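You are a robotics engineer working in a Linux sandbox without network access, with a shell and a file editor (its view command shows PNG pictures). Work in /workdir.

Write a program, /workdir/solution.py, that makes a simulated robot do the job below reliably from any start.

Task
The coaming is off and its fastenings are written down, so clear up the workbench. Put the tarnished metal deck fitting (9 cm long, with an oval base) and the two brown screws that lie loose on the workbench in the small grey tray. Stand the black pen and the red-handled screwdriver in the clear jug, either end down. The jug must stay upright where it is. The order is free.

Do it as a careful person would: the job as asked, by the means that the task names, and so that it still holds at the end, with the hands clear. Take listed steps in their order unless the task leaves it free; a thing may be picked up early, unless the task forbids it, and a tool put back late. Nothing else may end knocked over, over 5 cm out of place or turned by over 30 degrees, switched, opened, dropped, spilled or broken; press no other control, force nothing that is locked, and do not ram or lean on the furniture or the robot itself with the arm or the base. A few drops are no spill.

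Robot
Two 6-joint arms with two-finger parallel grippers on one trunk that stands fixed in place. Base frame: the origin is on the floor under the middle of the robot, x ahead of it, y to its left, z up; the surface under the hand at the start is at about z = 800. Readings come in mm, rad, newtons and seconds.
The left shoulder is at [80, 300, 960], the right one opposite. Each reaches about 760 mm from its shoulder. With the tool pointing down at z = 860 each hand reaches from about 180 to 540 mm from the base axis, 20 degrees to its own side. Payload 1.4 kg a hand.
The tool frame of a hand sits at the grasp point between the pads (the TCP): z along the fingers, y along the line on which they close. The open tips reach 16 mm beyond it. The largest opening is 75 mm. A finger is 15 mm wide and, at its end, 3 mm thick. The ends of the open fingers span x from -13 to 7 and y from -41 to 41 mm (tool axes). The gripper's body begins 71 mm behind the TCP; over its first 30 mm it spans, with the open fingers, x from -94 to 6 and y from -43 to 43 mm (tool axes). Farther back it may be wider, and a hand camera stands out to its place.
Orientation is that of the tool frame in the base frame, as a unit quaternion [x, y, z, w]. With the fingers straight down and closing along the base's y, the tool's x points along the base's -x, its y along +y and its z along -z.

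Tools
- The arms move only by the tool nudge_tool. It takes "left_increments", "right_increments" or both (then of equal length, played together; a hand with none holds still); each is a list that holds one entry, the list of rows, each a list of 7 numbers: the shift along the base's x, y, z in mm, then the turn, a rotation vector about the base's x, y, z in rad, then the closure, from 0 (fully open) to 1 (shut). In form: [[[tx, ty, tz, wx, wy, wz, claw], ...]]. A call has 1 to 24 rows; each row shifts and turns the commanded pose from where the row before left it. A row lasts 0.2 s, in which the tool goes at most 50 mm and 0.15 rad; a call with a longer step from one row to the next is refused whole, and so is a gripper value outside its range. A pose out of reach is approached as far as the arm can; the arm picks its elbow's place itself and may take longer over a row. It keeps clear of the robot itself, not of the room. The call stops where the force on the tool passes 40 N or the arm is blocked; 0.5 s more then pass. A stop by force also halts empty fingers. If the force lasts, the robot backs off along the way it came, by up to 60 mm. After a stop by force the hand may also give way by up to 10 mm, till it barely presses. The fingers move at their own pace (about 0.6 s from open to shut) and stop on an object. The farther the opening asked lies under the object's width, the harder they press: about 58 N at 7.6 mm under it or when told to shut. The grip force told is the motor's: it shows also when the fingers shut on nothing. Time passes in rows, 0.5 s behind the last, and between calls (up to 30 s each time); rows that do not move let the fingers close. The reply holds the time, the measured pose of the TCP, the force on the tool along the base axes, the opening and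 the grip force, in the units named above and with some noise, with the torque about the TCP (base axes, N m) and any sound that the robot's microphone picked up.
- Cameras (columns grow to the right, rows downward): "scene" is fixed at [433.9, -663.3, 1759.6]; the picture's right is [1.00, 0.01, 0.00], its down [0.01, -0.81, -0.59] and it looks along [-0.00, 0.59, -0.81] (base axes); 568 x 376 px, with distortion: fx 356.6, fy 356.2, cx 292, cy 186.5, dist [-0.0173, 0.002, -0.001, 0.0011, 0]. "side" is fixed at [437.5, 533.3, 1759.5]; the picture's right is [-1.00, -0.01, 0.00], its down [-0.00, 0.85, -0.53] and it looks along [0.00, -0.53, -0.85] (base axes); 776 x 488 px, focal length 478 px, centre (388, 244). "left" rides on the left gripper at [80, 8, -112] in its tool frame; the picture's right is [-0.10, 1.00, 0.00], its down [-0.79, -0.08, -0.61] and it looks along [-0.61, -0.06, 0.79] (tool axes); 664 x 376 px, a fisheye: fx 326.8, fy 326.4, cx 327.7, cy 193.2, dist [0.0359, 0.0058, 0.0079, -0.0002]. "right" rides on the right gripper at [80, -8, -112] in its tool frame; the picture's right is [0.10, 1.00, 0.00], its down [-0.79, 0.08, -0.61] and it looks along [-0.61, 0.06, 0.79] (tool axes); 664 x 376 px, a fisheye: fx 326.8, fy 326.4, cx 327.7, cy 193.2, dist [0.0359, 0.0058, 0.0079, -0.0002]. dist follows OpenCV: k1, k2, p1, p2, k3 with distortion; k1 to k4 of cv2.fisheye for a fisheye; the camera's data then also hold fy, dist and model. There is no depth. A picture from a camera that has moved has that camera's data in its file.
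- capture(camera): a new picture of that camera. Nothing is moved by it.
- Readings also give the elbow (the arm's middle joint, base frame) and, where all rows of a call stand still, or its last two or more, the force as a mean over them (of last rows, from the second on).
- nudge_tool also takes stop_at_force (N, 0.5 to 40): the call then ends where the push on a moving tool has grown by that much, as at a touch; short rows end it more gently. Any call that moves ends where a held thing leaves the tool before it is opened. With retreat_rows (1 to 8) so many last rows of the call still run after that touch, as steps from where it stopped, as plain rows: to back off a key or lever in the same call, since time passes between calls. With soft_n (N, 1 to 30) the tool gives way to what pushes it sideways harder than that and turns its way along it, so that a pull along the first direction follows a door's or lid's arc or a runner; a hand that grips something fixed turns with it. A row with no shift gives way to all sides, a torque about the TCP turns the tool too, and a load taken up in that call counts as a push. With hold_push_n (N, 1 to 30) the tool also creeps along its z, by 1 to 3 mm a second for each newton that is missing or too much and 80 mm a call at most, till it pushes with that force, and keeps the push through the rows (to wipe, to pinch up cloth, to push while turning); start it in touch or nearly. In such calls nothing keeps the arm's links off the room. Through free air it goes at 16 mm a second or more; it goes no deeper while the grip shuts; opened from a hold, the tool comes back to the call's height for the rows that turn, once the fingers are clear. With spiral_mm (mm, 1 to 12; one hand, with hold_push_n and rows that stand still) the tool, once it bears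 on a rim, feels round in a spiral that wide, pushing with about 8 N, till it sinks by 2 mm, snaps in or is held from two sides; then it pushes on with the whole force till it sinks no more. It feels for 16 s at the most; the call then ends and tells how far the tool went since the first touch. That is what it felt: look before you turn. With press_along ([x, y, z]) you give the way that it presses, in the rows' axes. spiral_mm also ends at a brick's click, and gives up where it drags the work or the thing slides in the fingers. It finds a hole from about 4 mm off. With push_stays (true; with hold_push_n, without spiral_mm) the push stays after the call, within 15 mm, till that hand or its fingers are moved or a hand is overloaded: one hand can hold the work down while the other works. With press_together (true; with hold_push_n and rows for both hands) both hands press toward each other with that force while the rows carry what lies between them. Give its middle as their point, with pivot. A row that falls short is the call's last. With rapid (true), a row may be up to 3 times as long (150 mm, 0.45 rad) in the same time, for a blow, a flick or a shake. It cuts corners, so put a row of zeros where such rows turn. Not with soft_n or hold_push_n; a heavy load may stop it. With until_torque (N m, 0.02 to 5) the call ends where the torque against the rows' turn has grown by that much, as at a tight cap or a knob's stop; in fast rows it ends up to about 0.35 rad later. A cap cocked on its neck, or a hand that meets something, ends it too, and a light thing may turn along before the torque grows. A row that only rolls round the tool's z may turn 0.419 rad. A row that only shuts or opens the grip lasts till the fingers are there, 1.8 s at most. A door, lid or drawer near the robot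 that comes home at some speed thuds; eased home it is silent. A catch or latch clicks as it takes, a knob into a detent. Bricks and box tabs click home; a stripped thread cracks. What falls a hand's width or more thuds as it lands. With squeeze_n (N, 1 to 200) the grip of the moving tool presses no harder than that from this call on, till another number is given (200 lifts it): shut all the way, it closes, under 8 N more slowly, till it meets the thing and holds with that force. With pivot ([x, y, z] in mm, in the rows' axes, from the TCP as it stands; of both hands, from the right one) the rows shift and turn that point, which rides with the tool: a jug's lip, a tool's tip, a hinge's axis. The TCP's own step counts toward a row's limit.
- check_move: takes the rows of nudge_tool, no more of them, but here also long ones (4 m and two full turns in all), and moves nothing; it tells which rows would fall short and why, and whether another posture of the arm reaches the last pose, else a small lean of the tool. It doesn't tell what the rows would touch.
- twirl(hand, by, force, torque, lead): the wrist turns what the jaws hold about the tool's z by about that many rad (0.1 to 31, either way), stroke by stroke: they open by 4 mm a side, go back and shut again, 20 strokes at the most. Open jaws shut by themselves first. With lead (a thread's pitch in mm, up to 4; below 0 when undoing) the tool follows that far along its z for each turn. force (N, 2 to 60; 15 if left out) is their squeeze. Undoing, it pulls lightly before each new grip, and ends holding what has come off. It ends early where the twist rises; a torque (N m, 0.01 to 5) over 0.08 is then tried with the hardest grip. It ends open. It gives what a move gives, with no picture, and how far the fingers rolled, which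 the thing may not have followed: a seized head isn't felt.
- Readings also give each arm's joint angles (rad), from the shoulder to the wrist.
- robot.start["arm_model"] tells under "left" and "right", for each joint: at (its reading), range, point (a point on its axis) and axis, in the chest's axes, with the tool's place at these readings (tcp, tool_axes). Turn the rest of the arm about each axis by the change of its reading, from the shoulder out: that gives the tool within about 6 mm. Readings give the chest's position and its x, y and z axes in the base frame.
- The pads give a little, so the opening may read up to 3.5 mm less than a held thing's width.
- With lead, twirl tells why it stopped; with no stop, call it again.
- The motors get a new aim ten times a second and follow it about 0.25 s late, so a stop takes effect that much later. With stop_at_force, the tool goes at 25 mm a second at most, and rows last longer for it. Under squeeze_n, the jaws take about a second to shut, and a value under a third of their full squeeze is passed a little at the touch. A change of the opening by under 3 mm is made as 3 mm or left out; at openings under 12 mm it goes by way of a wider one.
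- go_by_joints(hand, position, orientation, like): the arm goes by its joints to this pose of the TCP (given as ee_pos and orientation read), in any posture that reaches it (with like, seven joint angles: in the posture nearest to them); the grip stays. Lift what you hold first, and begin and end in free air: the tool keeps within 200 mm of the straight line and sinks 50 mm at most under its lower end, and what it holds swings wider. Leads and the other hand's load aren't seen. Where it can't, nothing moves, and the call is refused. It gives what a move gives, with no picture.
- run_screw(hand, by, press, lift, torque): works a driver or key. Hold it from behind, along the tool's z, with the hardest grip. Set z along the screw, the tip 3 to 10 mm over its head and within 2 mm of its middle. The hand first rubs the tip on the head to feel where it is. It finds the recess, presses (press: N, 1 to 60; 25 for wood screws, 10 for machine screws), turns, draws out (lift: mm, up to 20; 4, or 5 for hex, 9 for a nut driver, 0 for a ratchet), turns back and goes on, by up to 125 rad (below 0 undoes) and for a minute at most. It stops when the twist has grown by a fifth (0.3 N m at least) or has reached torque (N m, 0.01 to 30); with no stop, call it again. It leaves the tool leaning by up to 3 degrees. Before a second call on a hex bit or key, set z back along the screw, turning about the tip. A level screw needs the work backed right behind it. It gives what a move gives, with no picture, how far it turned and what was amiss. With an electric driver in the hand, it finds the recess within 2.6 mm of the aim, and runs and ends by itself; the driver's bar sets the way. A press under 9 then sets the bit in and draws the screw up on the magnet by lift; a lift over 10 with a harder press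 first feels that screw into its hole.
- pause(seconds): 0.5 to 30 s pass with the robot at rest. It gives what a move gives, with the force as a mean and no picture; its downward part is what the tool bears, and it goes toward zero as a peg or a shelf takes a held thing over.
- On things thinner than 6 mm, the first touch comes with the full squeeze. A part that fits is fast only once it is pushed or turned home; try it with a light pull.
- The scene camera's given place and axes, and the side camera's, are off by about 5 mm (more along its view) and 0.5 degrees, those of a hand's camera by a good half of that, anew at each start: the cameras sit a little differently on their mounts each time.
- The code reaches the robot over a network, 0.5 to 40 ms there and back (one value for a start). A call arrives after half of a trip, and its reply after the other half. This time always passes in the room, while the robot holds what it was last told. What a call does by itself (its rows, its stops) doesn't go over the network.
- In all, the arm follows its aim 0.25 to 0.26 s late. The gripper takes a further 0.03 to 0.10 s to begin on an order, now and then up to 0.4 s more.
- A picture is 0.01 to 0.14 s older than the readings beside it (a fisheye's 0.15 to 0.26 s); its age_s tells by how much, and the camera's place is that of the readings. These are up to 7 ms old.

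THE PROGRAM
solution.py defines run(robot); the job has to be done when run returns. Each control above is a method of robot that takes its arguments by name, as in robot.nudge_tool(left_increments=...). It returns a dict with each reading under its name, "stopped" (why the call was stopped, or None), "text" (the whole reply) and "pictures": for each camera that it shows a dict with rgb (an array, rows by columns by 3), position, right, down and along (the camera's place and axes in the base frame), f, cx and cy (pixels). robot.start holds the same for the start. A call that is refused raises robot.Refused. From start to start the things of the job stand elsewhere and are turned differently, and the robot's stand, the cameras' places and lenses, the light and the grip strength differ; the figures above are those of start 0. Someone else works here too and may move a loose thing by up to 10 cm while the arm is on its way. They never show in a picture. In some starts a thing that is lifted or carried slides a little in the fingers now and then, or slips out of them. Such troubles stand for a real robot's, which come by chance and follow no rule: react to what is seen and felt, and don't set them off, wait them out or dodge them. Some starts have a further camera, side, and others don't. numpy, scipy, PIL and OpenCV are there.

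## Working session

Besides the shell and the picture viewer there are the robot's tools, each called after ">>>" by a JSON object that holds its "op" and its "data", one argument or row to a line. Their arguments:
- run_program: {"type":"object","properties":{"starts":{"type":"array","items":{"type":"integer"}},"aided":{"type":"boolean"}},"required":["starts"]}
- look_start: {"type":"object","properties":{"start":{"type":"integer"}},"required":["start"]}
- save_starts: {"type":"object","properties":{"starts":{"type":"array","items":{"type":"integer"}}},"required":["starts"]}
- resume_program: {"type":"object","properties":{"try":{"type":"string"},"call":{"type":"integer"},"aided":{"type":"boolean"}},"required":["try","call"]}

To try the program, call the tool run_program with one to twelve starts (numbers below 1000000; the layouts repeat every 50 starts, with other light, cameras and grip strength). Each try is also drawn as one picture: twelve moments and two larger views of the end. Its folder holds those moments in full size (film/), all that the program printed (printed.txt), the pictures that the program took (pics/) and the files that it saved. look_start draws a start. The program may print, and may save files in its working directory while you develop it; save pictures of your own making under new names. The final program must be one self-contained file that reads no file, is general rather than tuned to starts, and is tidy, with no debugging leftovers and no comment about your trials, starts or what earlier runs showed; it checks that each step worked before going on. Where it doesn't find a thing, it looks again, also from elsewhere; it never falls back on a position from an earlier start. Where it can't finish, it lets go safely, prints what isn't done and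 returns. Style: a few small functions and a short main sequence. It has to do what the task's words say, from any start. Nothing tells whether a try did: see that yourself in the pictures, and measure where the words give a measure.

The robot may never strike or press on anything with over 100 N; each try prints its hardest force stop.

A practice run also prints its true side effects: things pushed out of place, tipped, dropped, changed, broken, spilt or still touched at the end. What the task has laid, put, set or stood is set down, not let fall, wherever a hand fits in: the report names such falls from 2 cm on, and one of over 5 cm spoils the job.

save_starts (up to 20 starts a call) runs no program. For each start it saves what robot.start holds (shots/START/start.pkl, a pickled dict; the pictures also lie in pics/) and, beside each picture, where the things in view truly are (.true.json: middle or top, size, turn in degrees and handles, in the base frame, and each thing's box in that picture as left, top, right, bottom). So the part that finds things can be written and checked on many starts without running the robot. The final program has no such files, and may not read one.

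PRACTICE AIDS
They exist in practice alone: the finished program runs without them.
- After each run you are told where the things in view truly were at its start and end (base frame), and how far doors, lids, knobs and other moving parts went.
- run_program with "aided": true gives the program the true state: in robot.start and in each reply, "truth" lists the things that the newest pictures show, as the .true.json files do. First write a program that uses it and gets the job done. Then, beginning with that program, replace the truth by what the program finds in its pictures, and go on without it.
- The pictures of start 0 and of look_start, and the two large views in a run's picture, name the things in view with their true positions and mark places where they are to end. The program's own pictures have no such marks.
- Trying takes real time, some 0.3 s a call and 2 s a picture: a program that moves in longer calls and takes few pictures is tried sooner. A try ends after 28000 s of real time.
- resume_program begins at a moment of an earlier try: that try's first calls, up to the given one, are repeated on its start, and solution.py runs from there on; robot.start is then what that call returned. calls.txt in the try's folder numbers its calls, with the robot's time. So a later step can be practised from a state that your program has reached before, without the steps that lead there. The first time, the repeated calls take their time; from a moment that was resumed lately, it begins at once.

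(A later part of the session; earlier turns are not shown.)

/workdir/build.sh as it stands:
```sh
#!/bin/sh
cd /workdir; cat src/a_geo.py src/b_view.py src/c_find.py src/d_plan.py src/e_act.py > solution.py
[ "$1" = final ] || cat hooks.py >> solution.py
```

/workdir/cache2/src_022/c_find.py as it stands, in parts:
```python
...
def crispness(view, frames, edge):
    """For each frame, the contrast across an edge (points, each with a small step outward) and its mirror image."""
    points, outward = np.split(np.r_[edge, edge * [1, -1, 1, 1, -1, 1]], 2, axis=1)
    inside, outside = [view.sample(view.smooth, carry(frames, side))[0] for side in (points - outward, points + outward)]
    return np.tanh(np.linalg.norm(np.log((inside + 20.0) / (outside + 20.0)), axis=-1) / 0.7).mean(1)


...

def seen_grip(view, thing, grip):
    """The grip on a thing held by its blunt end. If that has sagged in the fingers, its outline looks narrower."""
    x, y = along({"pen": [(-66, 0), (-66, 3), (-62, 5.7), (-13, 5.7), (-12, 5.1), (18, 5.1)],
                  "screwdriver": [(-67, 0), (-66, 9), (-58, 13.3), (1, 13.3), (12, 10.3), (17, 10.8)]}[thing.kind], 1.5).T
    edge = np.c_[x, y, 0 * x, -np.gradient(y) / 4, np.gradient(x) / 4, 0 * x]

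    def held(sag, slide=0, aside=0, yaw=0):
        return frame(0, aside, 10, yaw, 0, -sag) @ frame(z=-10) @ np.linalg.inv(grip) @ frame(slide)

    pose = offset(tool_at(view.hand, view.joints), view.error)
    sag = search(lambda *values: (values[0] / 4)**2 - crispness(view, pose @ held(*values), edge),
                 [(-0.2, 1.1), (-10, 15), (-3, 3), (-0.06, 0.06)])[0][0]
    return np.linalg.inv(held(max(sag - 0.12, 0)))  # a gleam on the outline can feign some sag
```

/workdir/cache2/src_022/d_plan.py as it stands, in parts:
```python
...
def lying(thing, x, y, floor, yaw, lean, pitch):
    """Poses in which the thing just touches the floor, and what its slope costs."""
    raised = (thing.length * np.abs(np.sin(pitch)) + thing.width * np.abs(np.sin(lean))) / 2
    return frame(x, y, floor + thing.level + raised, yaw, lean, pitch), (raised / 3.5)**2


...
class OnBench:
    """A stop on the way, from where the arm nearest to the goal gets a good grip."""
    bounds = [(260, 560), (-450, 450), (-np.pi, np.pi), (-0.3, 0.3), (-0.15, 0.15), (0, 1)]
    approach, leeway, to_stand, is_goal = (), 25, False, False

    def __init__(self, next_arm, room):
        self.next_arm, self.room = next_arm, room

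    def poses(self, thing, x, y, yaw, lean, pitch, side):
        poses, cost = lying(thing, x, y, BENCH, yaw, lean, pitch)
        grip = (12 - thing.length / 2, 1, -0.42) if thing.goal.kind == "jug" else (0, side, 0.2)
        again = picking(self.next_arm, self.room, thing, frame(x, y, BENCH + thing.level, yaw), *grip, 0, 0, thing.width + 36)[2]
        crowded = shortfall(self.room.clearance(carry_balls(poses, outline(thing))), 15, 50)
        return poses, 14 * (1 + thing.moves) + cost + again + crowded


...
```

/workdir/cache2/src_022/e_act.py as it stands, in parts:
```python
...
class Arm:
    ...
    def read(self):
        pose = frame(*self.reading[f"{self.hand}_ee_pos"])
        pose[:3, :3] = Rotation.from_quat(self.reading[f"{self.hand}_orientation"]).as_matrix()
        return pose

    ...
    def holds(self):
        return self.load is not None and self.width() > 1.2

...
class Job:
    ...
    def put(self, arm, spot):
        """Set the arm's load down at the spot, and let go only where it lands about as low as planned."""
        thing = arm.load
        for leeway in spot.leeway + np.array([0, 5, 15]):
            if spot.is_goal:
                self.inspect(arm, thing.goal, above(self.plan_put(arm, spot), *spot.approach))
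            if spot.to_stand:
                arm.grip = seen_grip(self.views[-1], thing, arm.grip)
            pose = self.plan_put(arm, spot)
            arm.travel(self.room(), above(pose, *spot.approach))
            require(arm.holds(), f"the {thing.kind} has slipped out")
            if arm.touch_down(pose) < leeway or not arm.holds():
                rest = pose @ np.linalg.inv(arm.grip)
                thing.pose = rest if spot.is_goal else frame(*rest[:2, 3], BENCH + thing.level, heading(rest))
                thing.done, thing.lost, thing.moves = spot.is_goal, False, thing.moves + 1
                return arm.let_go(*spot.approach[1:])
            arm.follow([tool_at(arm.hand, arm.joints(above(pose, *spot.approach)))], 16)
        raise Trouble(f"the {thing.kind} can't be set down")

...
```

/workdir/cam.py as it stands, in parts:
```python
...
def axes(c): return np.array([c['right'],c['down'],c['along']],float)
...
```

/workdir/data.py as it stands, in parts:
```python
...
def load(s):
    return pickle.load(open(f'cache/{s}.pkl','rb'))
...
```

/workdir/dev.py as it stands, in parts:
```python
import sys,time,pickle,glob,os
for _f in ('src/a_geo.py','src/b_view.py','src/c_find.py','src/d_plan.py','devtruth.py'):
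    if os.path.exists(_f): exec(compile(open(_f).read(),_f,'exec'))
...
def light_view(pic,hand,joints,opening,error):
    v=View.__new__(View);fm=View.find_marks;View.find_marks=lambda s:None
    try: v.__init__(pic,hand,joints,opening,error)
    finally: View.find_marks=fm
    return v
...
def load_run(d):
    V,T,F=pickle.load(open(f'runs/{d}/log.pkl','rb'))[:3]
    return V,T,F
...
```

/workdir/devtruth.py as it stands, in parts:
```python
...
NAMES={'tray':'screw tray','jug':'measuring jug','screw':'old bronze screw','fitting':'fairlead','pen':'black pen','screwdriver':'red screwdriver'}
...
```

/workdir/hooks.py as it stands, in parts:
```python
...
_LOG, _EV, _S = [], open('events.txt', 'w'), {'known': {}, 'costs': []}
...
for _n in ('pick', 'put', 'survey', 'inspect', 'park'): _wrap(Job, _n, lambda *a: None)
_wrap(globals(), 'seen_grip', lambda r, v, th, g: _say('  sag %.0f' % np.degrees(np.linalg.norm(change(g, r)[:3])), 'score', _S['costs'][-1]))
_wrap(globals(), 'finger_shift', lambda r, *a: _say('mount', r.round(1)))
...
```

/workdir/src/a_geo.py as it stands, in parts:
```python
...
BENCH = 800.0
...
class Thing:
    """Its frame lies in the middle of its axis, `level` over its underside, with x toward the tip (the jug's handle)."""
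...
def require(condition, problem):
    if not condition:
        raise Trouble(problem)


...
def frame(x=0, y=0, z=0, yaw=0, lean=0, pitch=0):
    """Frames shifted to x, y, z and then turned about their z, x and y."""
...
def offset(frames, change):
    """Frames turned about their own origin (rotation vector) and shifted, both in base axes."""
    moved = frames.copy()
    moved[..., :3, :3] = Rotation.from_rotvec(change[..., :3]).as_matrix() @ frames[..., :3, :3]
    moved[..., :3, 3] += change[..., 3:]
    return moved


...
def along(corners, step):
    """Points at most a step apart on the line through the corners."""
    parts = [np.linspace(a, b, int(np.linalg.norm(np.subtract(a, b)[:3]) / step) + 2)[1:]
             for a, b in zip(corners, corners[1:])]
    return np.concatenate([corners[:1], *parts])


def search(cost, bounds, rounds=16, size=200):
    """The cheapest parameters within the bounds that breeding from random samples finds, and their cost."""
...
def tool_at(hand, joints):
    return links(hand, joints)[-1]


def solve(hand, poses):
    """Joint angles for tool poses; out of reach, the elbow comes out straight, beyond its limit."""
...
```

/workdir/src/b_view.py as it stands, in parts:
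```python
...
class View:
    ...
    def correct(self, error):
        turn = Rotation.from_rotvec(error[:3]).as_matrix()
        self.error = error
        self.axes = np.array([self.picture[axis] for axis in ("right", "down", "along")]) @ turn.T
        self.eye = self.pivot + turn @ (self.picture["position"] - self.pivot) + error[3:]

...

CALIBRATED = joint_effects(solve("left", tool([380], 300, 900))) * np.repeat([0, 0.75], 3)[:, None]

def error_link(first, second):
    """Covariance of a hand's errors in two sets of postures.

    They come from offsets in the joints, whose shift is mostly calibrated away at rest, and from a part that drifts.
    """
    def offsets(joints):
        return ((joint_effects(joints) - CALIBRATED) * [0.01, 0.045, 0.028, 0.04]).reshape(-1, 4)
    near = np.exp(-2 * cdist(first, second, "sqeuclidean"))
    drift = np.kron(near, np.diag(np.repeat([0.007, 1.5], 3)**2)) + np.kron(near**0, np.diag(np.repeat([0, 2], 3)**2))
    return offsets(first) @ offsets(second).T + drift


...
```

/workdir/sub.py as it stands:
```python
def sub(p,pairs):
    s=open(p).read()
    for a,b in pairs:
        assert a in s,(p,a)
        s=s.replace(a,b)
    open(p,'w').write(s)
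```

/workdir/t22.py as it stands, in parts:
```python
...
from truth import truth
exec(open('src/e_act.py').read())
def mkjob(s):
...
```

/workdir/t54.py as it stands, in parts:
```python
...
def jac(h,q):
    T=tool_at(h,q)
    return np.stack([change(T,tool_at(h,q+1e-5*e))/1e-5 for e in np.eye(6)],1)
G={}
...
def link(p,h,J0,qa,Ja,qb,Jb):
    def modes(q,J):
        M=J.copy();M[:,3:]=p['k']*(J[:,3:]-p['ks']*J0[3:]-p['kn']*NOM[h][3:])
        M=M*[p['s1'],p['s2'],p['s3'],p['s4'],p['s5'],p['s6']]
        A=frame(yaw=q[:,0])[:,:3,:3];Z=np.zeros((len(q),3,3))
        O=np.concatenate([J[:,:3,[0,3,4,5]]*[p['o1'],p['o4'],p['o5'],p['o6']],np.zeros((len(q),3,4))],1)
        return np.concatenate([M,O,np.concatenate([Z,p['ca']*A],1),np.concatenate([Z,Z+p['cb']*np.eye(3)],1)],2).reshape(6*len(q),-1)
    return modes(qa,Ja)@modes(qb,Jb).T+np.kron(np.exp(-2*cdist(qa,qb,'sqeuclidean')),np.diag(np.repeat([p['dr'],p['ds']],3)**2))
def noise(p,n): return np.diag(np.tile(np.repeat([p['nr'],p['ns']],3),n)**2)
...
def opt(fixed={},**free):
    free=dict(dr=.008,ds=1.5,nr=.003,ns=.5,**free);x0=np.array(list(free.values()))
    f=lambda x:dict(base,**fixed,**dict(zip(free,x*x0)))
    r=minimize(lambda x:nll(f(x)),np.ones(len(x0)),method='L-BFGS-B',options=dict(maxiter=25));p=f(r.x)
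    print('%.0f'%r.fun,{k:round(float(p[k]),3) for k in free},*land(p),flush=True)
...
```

```bash
cd /workdir; export OMP_NUM_THREADS=1 OPENBLAS_NUM_THREADS=1; cat > t57.py <<'E'
exec(open('t54.py').read().split("if __name__")[0])
exec(open('cache2/src_022/b_view.py').read().split('def error_link')[1].split('def error_cov')[0].join(['def old_link','']))
OLD=G;G={}
for (d,h),(q,J,E,idx,J0) in OLD.items():
    if not os.path.exists(f'cache2/re_{d}.pk'): continue
    R=pickle.load(open(f'cache2/re_{d}.pk','rb'));m=np.array([i in R for i in idx]);G[d,h]=(q[m],J[m],np.array([R[i] for i in idx if i in R]),[i for i in idx if i in R],J0)
def land(p=None):
    res=[]
    for d,i,kind,P,e,g in L:
        h=runs[d][i][0]
        if (d,h) not in G: continue
        q,J,E,idx,J0=G[d,h];m=np.array(idx)<=i;q,J,E=q[m],J[m],E[m];ql=solve(h,P)[None]
        if p: new=link(p,h,J0,ql,jac(h,ql[0])[None],q,J)@np.linalg.solve(link(p,h,J0,q,J,q,J)+noise(p,len(q)),E.ravel())
        else: new=error_link(ql,q)@np.linalg.solve(error_link(q,q)+noise(dict(nr=.006,ns=1),len(q)),E.ravel())
        q,J,E,idx,J0=OLD[d,h];m=np.array(idx)<=i;q,E=q[m],E[m]
        old=old_link(ql,q)@np.linalg.solve(old_link(q,q)+noise(dict(nr=.006,ns=1),len(q)),E.ravel())
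        c=(P@np.linalg.inv(g))[:3,3]-P[:3,3];dl=new-old
        res.append(e-dl[3:]-np.cross(dl[:3],c)+[0,0,4*(kind!='pen')])
    return np.mean(res,0),np.std(res,0)
print(land())
S=dict(s1=.01,s4=.045,s5=.03,s6=.04)
opt(**S,s2=.005,s3=.005,k=.9,kn=.8,cb=1,ca=.5)
E
timeout 570 python3 t57.py
cat > t58.py <<'E'
exec(open("dev.py").read())
L,runs=pickle.load(open('cache2/land.pk','rb'));out=[]
D={'tray':(130,90,0),'screw':(37,10,4),'pen':(132,12,5.5),'screwdriver':(133,26,13)}
for d in runs:
    if not os.path.exists(f'cache2/re_{d}.pk'): continue
    R=pickle.load(open(f'cache2/re_{d}.pk','rb'));V,T,F=load_run(d)
    for k,ids,(sc,pose),_,_ in F:
        if len(ids)>1 or k not in D: continue
        tr=[u['centre'] for u in T[ids[0]][1] if u['name']==NAMES[k] and np.linalg.norm(u['centre'][:2]-pose[:2,3])<15]
        if not tr: continue
        v=light_view(*V[ids[0]]);ray=v.axes@(pose[:3,3]-v.eye);v.correct(R[ids[0]]);ray=ray@v.axes;p=v.eye+ray*(pose[2,3]-v.eye[2])/ray[2]
        out.append((*(pose[:2,3]-tr[0][:2]),*(p[:2]-tr[0][:2])))
print(len(out),np.mean(out,0),np.std(out,0))
E
python3 t58.py
```

```text
(array([-0.31, -0.68, -0.93]), array([2.31, 2.57, 2.47]))
-6149 {'dr': 0.004, 'ds': 0.646, 'nr': 0.001, 'ns': 0.335, 's1': 0.007, 's4': 0.045, 's5': 0.025, 's6': 0.036, 's2': 0.004, 's3': 0.005, 'k': 0.989, 'kn': 0.839, 'cb': 0.376, 'ca': 0.489} [-0.21 -0.59 -0.8 ] [2.3  2.57 2.45]
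179 [-0.05  0.4  -0.19  0.1 ] [2.56 1.97 2.31 1.89]
```

```bash
cd /workdir; export OMP_NUM_THREADS=1 OPENBLAS_NUM_THREADS=1; sed -i 's/np.repeat(\[0, 0.75\], 3)/np.repeat([0, 0.85], 3)/; s/np.repeat(\[0.007, 1.5\], 3)/np.repeat([0.006, 1.3], 3)/' src/b_view.py; cat > t59.py <<'E'
exec(open("dev.py").read())
H=pickle.load(open('cache2/held.pk','rb'))
PR={"pen": [(-66, 0), (-66, 3), (-62, 5.7), (-13, 5.7), (-12, 5.1), (18, 5.1)],
    "screwdriver": [(-67, 0), (-66, 9), (-58, 13.3), (1, 13.3), (12, 10.3), (17, 10.8)]}
for kind in PR:
  o=[]
  for n,(d,i,k,grip,pic,a,c,_) in enumerate(H):
    if k!=kind: continue
    view=light_view(pic,*a,np.zeros(6));pose=tool_at(*a[:2])
    x, y = along(PR[k], 1.5).T
    edge = np.c_[x, y, 0 * x, -np.gradient(y) / 4, np.gradient(x) / 4, 0 * x]
    def held(sag, slide=0, aside=0, yaw=0):
        return frame(0, aside, 10, yaw, 0, -sag) @ frame(z=-10) @ np.linalg.inv(grip) @ frame(slide)
    f=lambda *v: - crispness(view, pose @ held(*v), edge)
    B=[(-0.2, 1.1), (-10, 15), (-3, 3), (-0.06, 0.06)]
    r,c1=search(f,B);r0,c0=search(f,[(-.1,.1)]+B[1:])
    end=np.array([(-66,y,0,-1.5,0,0) for y in np.linspace(0,y.max()/2,4)])
    e=crispness(view,pose@held(r0[0],np.arange(-12,18,1.),r0[2],r0[3]),end)
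    o.append('%d:s%.0f %.2f/%.2f e%.2f@%d'%(n,np.degrees(r[0]),-c1,-c0,e.max(),e.argmax()-12)+('*' if np.abs(c).max()>13 else ''))
  print(*o,sep=' | ')
E
python3 t59.py
```

```text
0:s-4 0.67/0.67 e0.99@-5 | 6:s5 0.68/0.68 e1.00@-4 | 8:s3 0.67/0.67 e1.00@0 | 10:s1 0.62/0.62 e0.96@1 | 13:s2 0.73/0.73 e1.00@-1 | 15:s3 0.67/0.67 e0.96@1 | 17:s-1 0.65/0.65 e0.98@-3 | 19:s7 0.58/0.57 e1.00@13* | 20:s1 0.67/0.67 e1.00@-3 | 22:s-7 0.61/0.61 e0.99@-8 | 24:s1 0.63/0.63 e1.00@-2 | 26:s-0 0.74/0.74 e1.00@1 | 28:s7 0.66/0.66 e0.99@3 | 30:s-9 0.63/0.63 e0.99@0 | 32:s1 0.69/0.69 e1.00@0 | 34:s3 0.70/0.70 e1.00@-3 | 36:s1 0.74/0.74 e0.90@-2 | 38:s2 0.62/0.62 e1.00@-2 | 40:s36 0.72/0.53 e1.00@0* | 43:s4 0.67/0.67 e0.98@-7 | 45:s-1 0.77/0.77 e1.00@2 | 47:s4 0.63/0.63 e1.00@1 | 49:s-1 0.71/0.71 e1.00@-2 | 51:s5 0.64/0.64 e1.00@3 | 53:s-1 0.70/0.70 e1.00@0 | 55:s2 0.63/0.64 e1.00@0 | 57:s3 0.73/0.73 e1.00@0 | 59:s63 0.39/0.23 e0.44@16* | 61:s2 0.72/0.72 e1.00@0 | 62:s2 0.69/0.69 e0.99@-5 | 64:s10 0.54/0.53 e1.00@0 | 66:s20 0.67/0.66 e1.00@2 | 68:s-1 0.72/0.72 e0.97@0
1:s0 0.69/0.69 e0.99@1 | 2:s-2 0.62/0.62 e0.90@1 | 3:s-0 0.68/0.68 e0.96@-11 | 4:s-1 0.65/0.66 e0.97@1 | 5:s-0 0.66/0.66 e0.83@1 | 7:s2 0.65/0.65 e0.96@-1 | 9:s1 0.65/0.65 e0.88@5 | 11:s-10 0.11/0.11 e0.54@17* | 12:s3 0.70/0.70 e1.00@-2 | 14:s3 0.72/0.72 e0.97@2 | 16:s2 0.60/0.60 e0.77@-10 | 18:s-1 0.62/0.62 e0.90@-2 | 21:s2 0.69/0.69 e0.99@-1 | 23:s-6 0.57/0.57 e0.99@2 | 25:s1 0.62/0.62 e1.00@-1 | 27:s3 0.70/0.70 e0.96@0 | 29:s-0 0.63/0.63 e0.89@-1 | 31:s1 0.69/0.69 e0.88@2 | 33:s-1 0.60/0.60 e0.75@3 | 35:s0 0.61/0.62 e0.99@-3 | 37:s-2 0.70/0.70 e0.84@2 | 39:s4 0.62/0.62 e1.00@-2 | 41:s1 0.70/0.70 e1.00@2 | 42:s1 0.66/0.67 e1.00@2 | 44:s-0 0.66/0.66 e0.98@0 | 46:s0 0.77/0.76 e1.00@-2 | 48:s4 0.72/0.72 e0.98@1 | 50:s1 0.79/0.79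 e1.00@1 | 52:s2 0.63/0.63 e0.94@2 | 54:s3 0.74/0.74 e1.00@-2 | 56:s-1 0.64/0.64 e0.99@3 | 58:s0 0.72/0.72 e0.97@3 | 60:s2 0.74/0.74 e0.99@-2 | 63:s1 0.52/0.52 e0.65@-8 | 65:s4 0.71/0.71 e0.99@2 | 67:s4 0.79/0.79 e1.00@1 | 69:s1 0.78/0.78 e0.98@0
```

```bash
cd /workdir; export OMP_NUM_THREADS=1 OPENBLAS_NUM_THREADS=1; python3 - <<'E'
s=open('src/c_find.py').read()
i=s.index('def seen_grip')
s=s[:i]+'''def seen_grip(view, thing, grip):
    """The grip on a thing, or None if it isn't held by its blunt end. Sagged in the fingers, it looks narrower."""
    profile = {"pen": [(-58, 5.7), (-13, 5.7), (-12, 5.1), (18, 5.1)],
               "screwdriver": [(-58, 13.3), (1, 13.3), (12, 10.3), (17, 10.8)]}[thing.kind]
    side = along([(x, y, 0, 0, 0.4, 0) for x, y in profile], 1.5)
    end = along([(-66, y, 0, -1.5, 0, 0) for y in (0, thing.width / 4)], 1)

    def held(sag, slide=0, aside=0, yaw=0):
        return frame(0, aside, 10, yaw, 0, -sag) @ frame(z=-10) @ np.linalg.inv(grip) @ frame(slide)

    def cost(*values):
        frames = offset(tool_at(view.hand, view.joints), view.error) @ held(*values)
        return np.abs(values[0]) / 8 - crispness(view, frames, side) - crispness(view, frames, end)

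    (_, kept), (values, sagged) = [search(cost, [sag, (-12, 16), (-3, 3), (-0.06, 0.06)]) for sag in ((-0.1, 0.1), (0.1, 1))]
    if min(kept, sagged) < -1.25:
        return np.linalg.inv(held(0.8 * values[0])) if sagged < kept - 0.04 else grip
'''
open('src/c_find.py','w').write(s)
E
cat > t46.py <<'E'
exec(open("dev.py").read())
H=pickle.load(open('cache2/held.pk','rb'))
_s=search;last=[]
def search(*a,**k):
    r=_s(*a,**k);last.append(r);return r
for kind,w in (('pen',12),('screwdriver',26)):
    o=[]
    for n,(d,i,k,g,pic,a,c,_) in enumerate(H):
      if k!=kind: continue
      v=light_view(pic,*a,np.zeros(6));r=seen_grip(v,Thing(k,0,w,0),g)
      o.append('%d:%.2f%+.2f'%(n,-last[-2][1],last[-2][1]-last[-1][1])+(' NONE' if r is None else '' if r is g else ' SAG%.0f'%np.degrees(last[-1][0][0])))
    print(*o)
E
python3 t46.py
```

```text
0:1.70-0.03 6:1.70-0.01 8:1.69-0.01 10:1.62-0.02 13:1.76-0.02 15:1.67-0.01 17:1.67-0.04 19:1.60-0.01 20:1.68-0.02 22:1.63-0.03 24:1.65-0.01 26:1.76-0.03 28:1.68-0.00 30:1.65-0.05 32:1.71-0.02 34:1.74-0.01 36:1.69-0.02 38:1.65-0.02 40:1.54+0.18 SAG27 43:1.70-0.01 45:1.80-0.04 47:1.64-0.01 49:1.73-0.04 51:1.66-0.01 53:1.73-0.05 55:1.65-0.02 57:1.76-0.02 59:0.62-0.01 NONE 61:1.76-0.02 62:1.74-0.02 64:1.52-0.00 66:1.68-0.00 68:1.76-0.04
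1:1.69-0.17 2:1.54-0.15 3:1.67-0.15 4:1.64-0.14 5:1.54-0.17 7:1.63-0.06 9:1.61-0.14 11:0.54-0.01 NONE 12:1.70-0.04 14:1.73-0.05 16:1.42-0.10 18:1.56-0.14 21:1.68-0.06 23:1.55-0.13 25:1.60-0.10 27:1.67-0.05 29:1.58-0.16 31:1.65-0.16 33:1.43-0.17 35:1.60-0.12 37:1.62-0.26 39:1.59-0.02 41:1.72-0.19 42:1.68-0.19 44:1.67-0.18 46:1.78-0.15 48:1.73-0.03 50:1.80-0.12 52:1.65-0.13 54:1.73-0.03 56:1.64-0.18 58:1.73-0.16 60:1.74-0.07 63:1.21-0.14 NONE 65:1.71-0.02 67:1.79-0.03 69:1.79-0.14
```

```bash
cd /workdir; export OMP_NUM_THREADS=1 OPENBLAS_NUM_THREADS=1; python3 - <<'E'
import pickle,cv2,numpy as np
H=pickle.load(open('cache2/held.pk','rb'))
cv2.imwrite('v/a.png',np.hstack([H[n][4]['rgb'][:,180:480,::-1] for n in (63,16,33,64)]))
E
```

```text
(no output)
```

View /workdir/v/a.png

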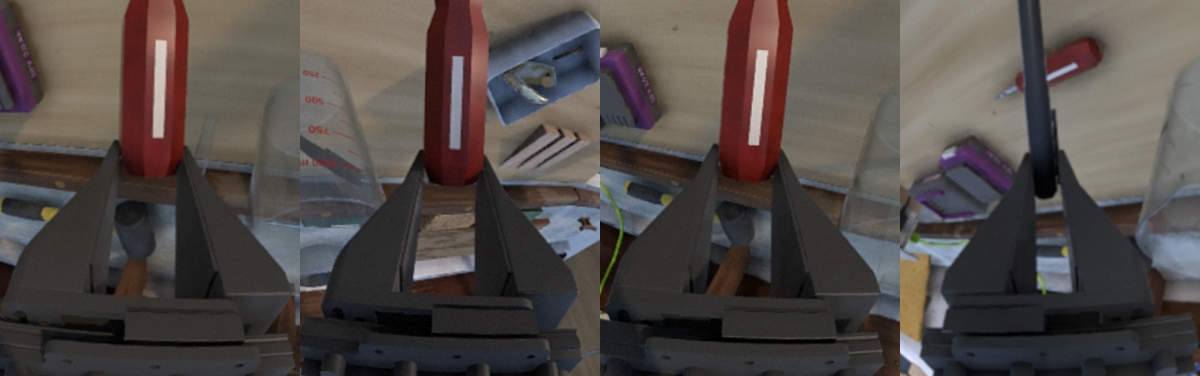

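```bash
cd /workdir; export OMP_NUM_THREADS=1 OPENBLAS_NUM_THREADS=1; python3 - <<'E'
from sub import sub
sub('src/c_find.py',[('''    """The grip on a thing, or None if it isn't held by its blunt end. Sagged in the fingers, it looks narrower."""''',
'''    """The grip on a thing that should be held by its blunt end. Sagged in the fingers, it looks narrower."""'''),
('''    if min(kept, sagged) < -1.25:
        return np.linalg.inv(held(0.8 * values[0])) if sagged < kept - 0.04 else grip
''','''    require(min(kept, sagged) < -1.15, f"the {thing.kind} isn't held by its end")
    return np.linalg.inv(held(0.85 * values[0])) if sagged < kept - 0.04 else grip
''')])
sub('src/e_act.py',[('''            if spot.to_stand:
                arm.grip''','''            if spot.to_stand and arm.holds() and thing.moves < 3:
                arm.grip''')])
sub('src/d_plan.py',[("(-0.3, 0.3), (-0.15, 0.15), (0, 1)]","(-0.3, 0.3), (-0.5, 1), (0, 1)]"),
("poses, cost = lying(thing, x, y, BENCH, yaw, lean, pitch)","poses, cost = lying(thing, x, y, BENCH, yaw, lean, pitch**3)  # steep only if the grip leaves no choice")])
sub('hooks.py',[("'score', _S['costs'][-1]))","'score', _S['costs'][-2:]))")])
E
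./build.sh; timeout 500 python3 t20.py | tail -7; rm -f events.txt moves.txt log.pkl; cat t22.py | head -30
```

```text
survey 24.813850065
plan 1.975051679
3.6428695429999998
[[-4.7000e-01 -4.4000e-01  7.7000e-01  6.2436e+02]
 [-2.3000e-01  9.0000e-01  3.7000e-01 -9.9900e+00]
 [-8.6000e-01 -0.0000e+00 -5.2000e-01  9.3182e+02]
 [ 0.0000e+00  0.0000e+00  0.0000e+00  1.0000e+00]]
# offline planner check on true layouts (no hand errors)
from dev import *
from truth import truth
exec(open('src/e_act.py').read())
def mkjob(s):
    job=Job.__new__(Job);job.arms=[]
    for h in SIDE:
        a=Arm.__new__(Arm);a.hand=h;a.learn([]);a.load=None;a.opening=75;job.arms.append(a)
    job.things=make_things();job.loose=job.things[2:];job.clutter=from_truth(truth(s),job.things)
    return job
def tf(T): return '(%.0f,%.0f,%.0f|h%.0f t%.0f l%.0f)' % (*T[:3, 3], np.degrees(np.arctan2(-T[0, 1], T[1, 1])), np.degrees(np.arctan2(-T[2, 0], -T[2, 2])), np.degrees(np.arcsin(T[2, 1])))
if __name__=='__main__':
  kinds=sys.argv[1].split(',');_s=search;C=[]
  def search(*a,**k):
    r=_s(*a,**k);C.append(r);return r
  for s in (map(int,sys.argv[2:]) if sys.argv[2:] else range(40)):
    job=mkjob(s)
    for th in job.loose:
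        if th.kind not in kinds: continue
        C.clear();arms=list({job.nearest_arm(th),job.nearest_arm(th.goal)})
        try: c,arm,pose,grip,op,spot=job.plan_pick(th,arms);txt=f'{arm.hand[0]} {tf(pose)} {type(spot).__name__} sl {slack(arm.joints(pose)):.2f} {slack(arm.joints(frame(z=70)@pose)):.2f} cl {job.room().clearance(hand_balls(pose,arm.joints(pose),op)):.0f}'
        except Trouble: txt='FAIL'
        print(s,th.kind,th.pose[:2,3].round(),round(np.degrees(heading(th.pose))),txt,[round(c[1]) for c in C],flush=True)
```

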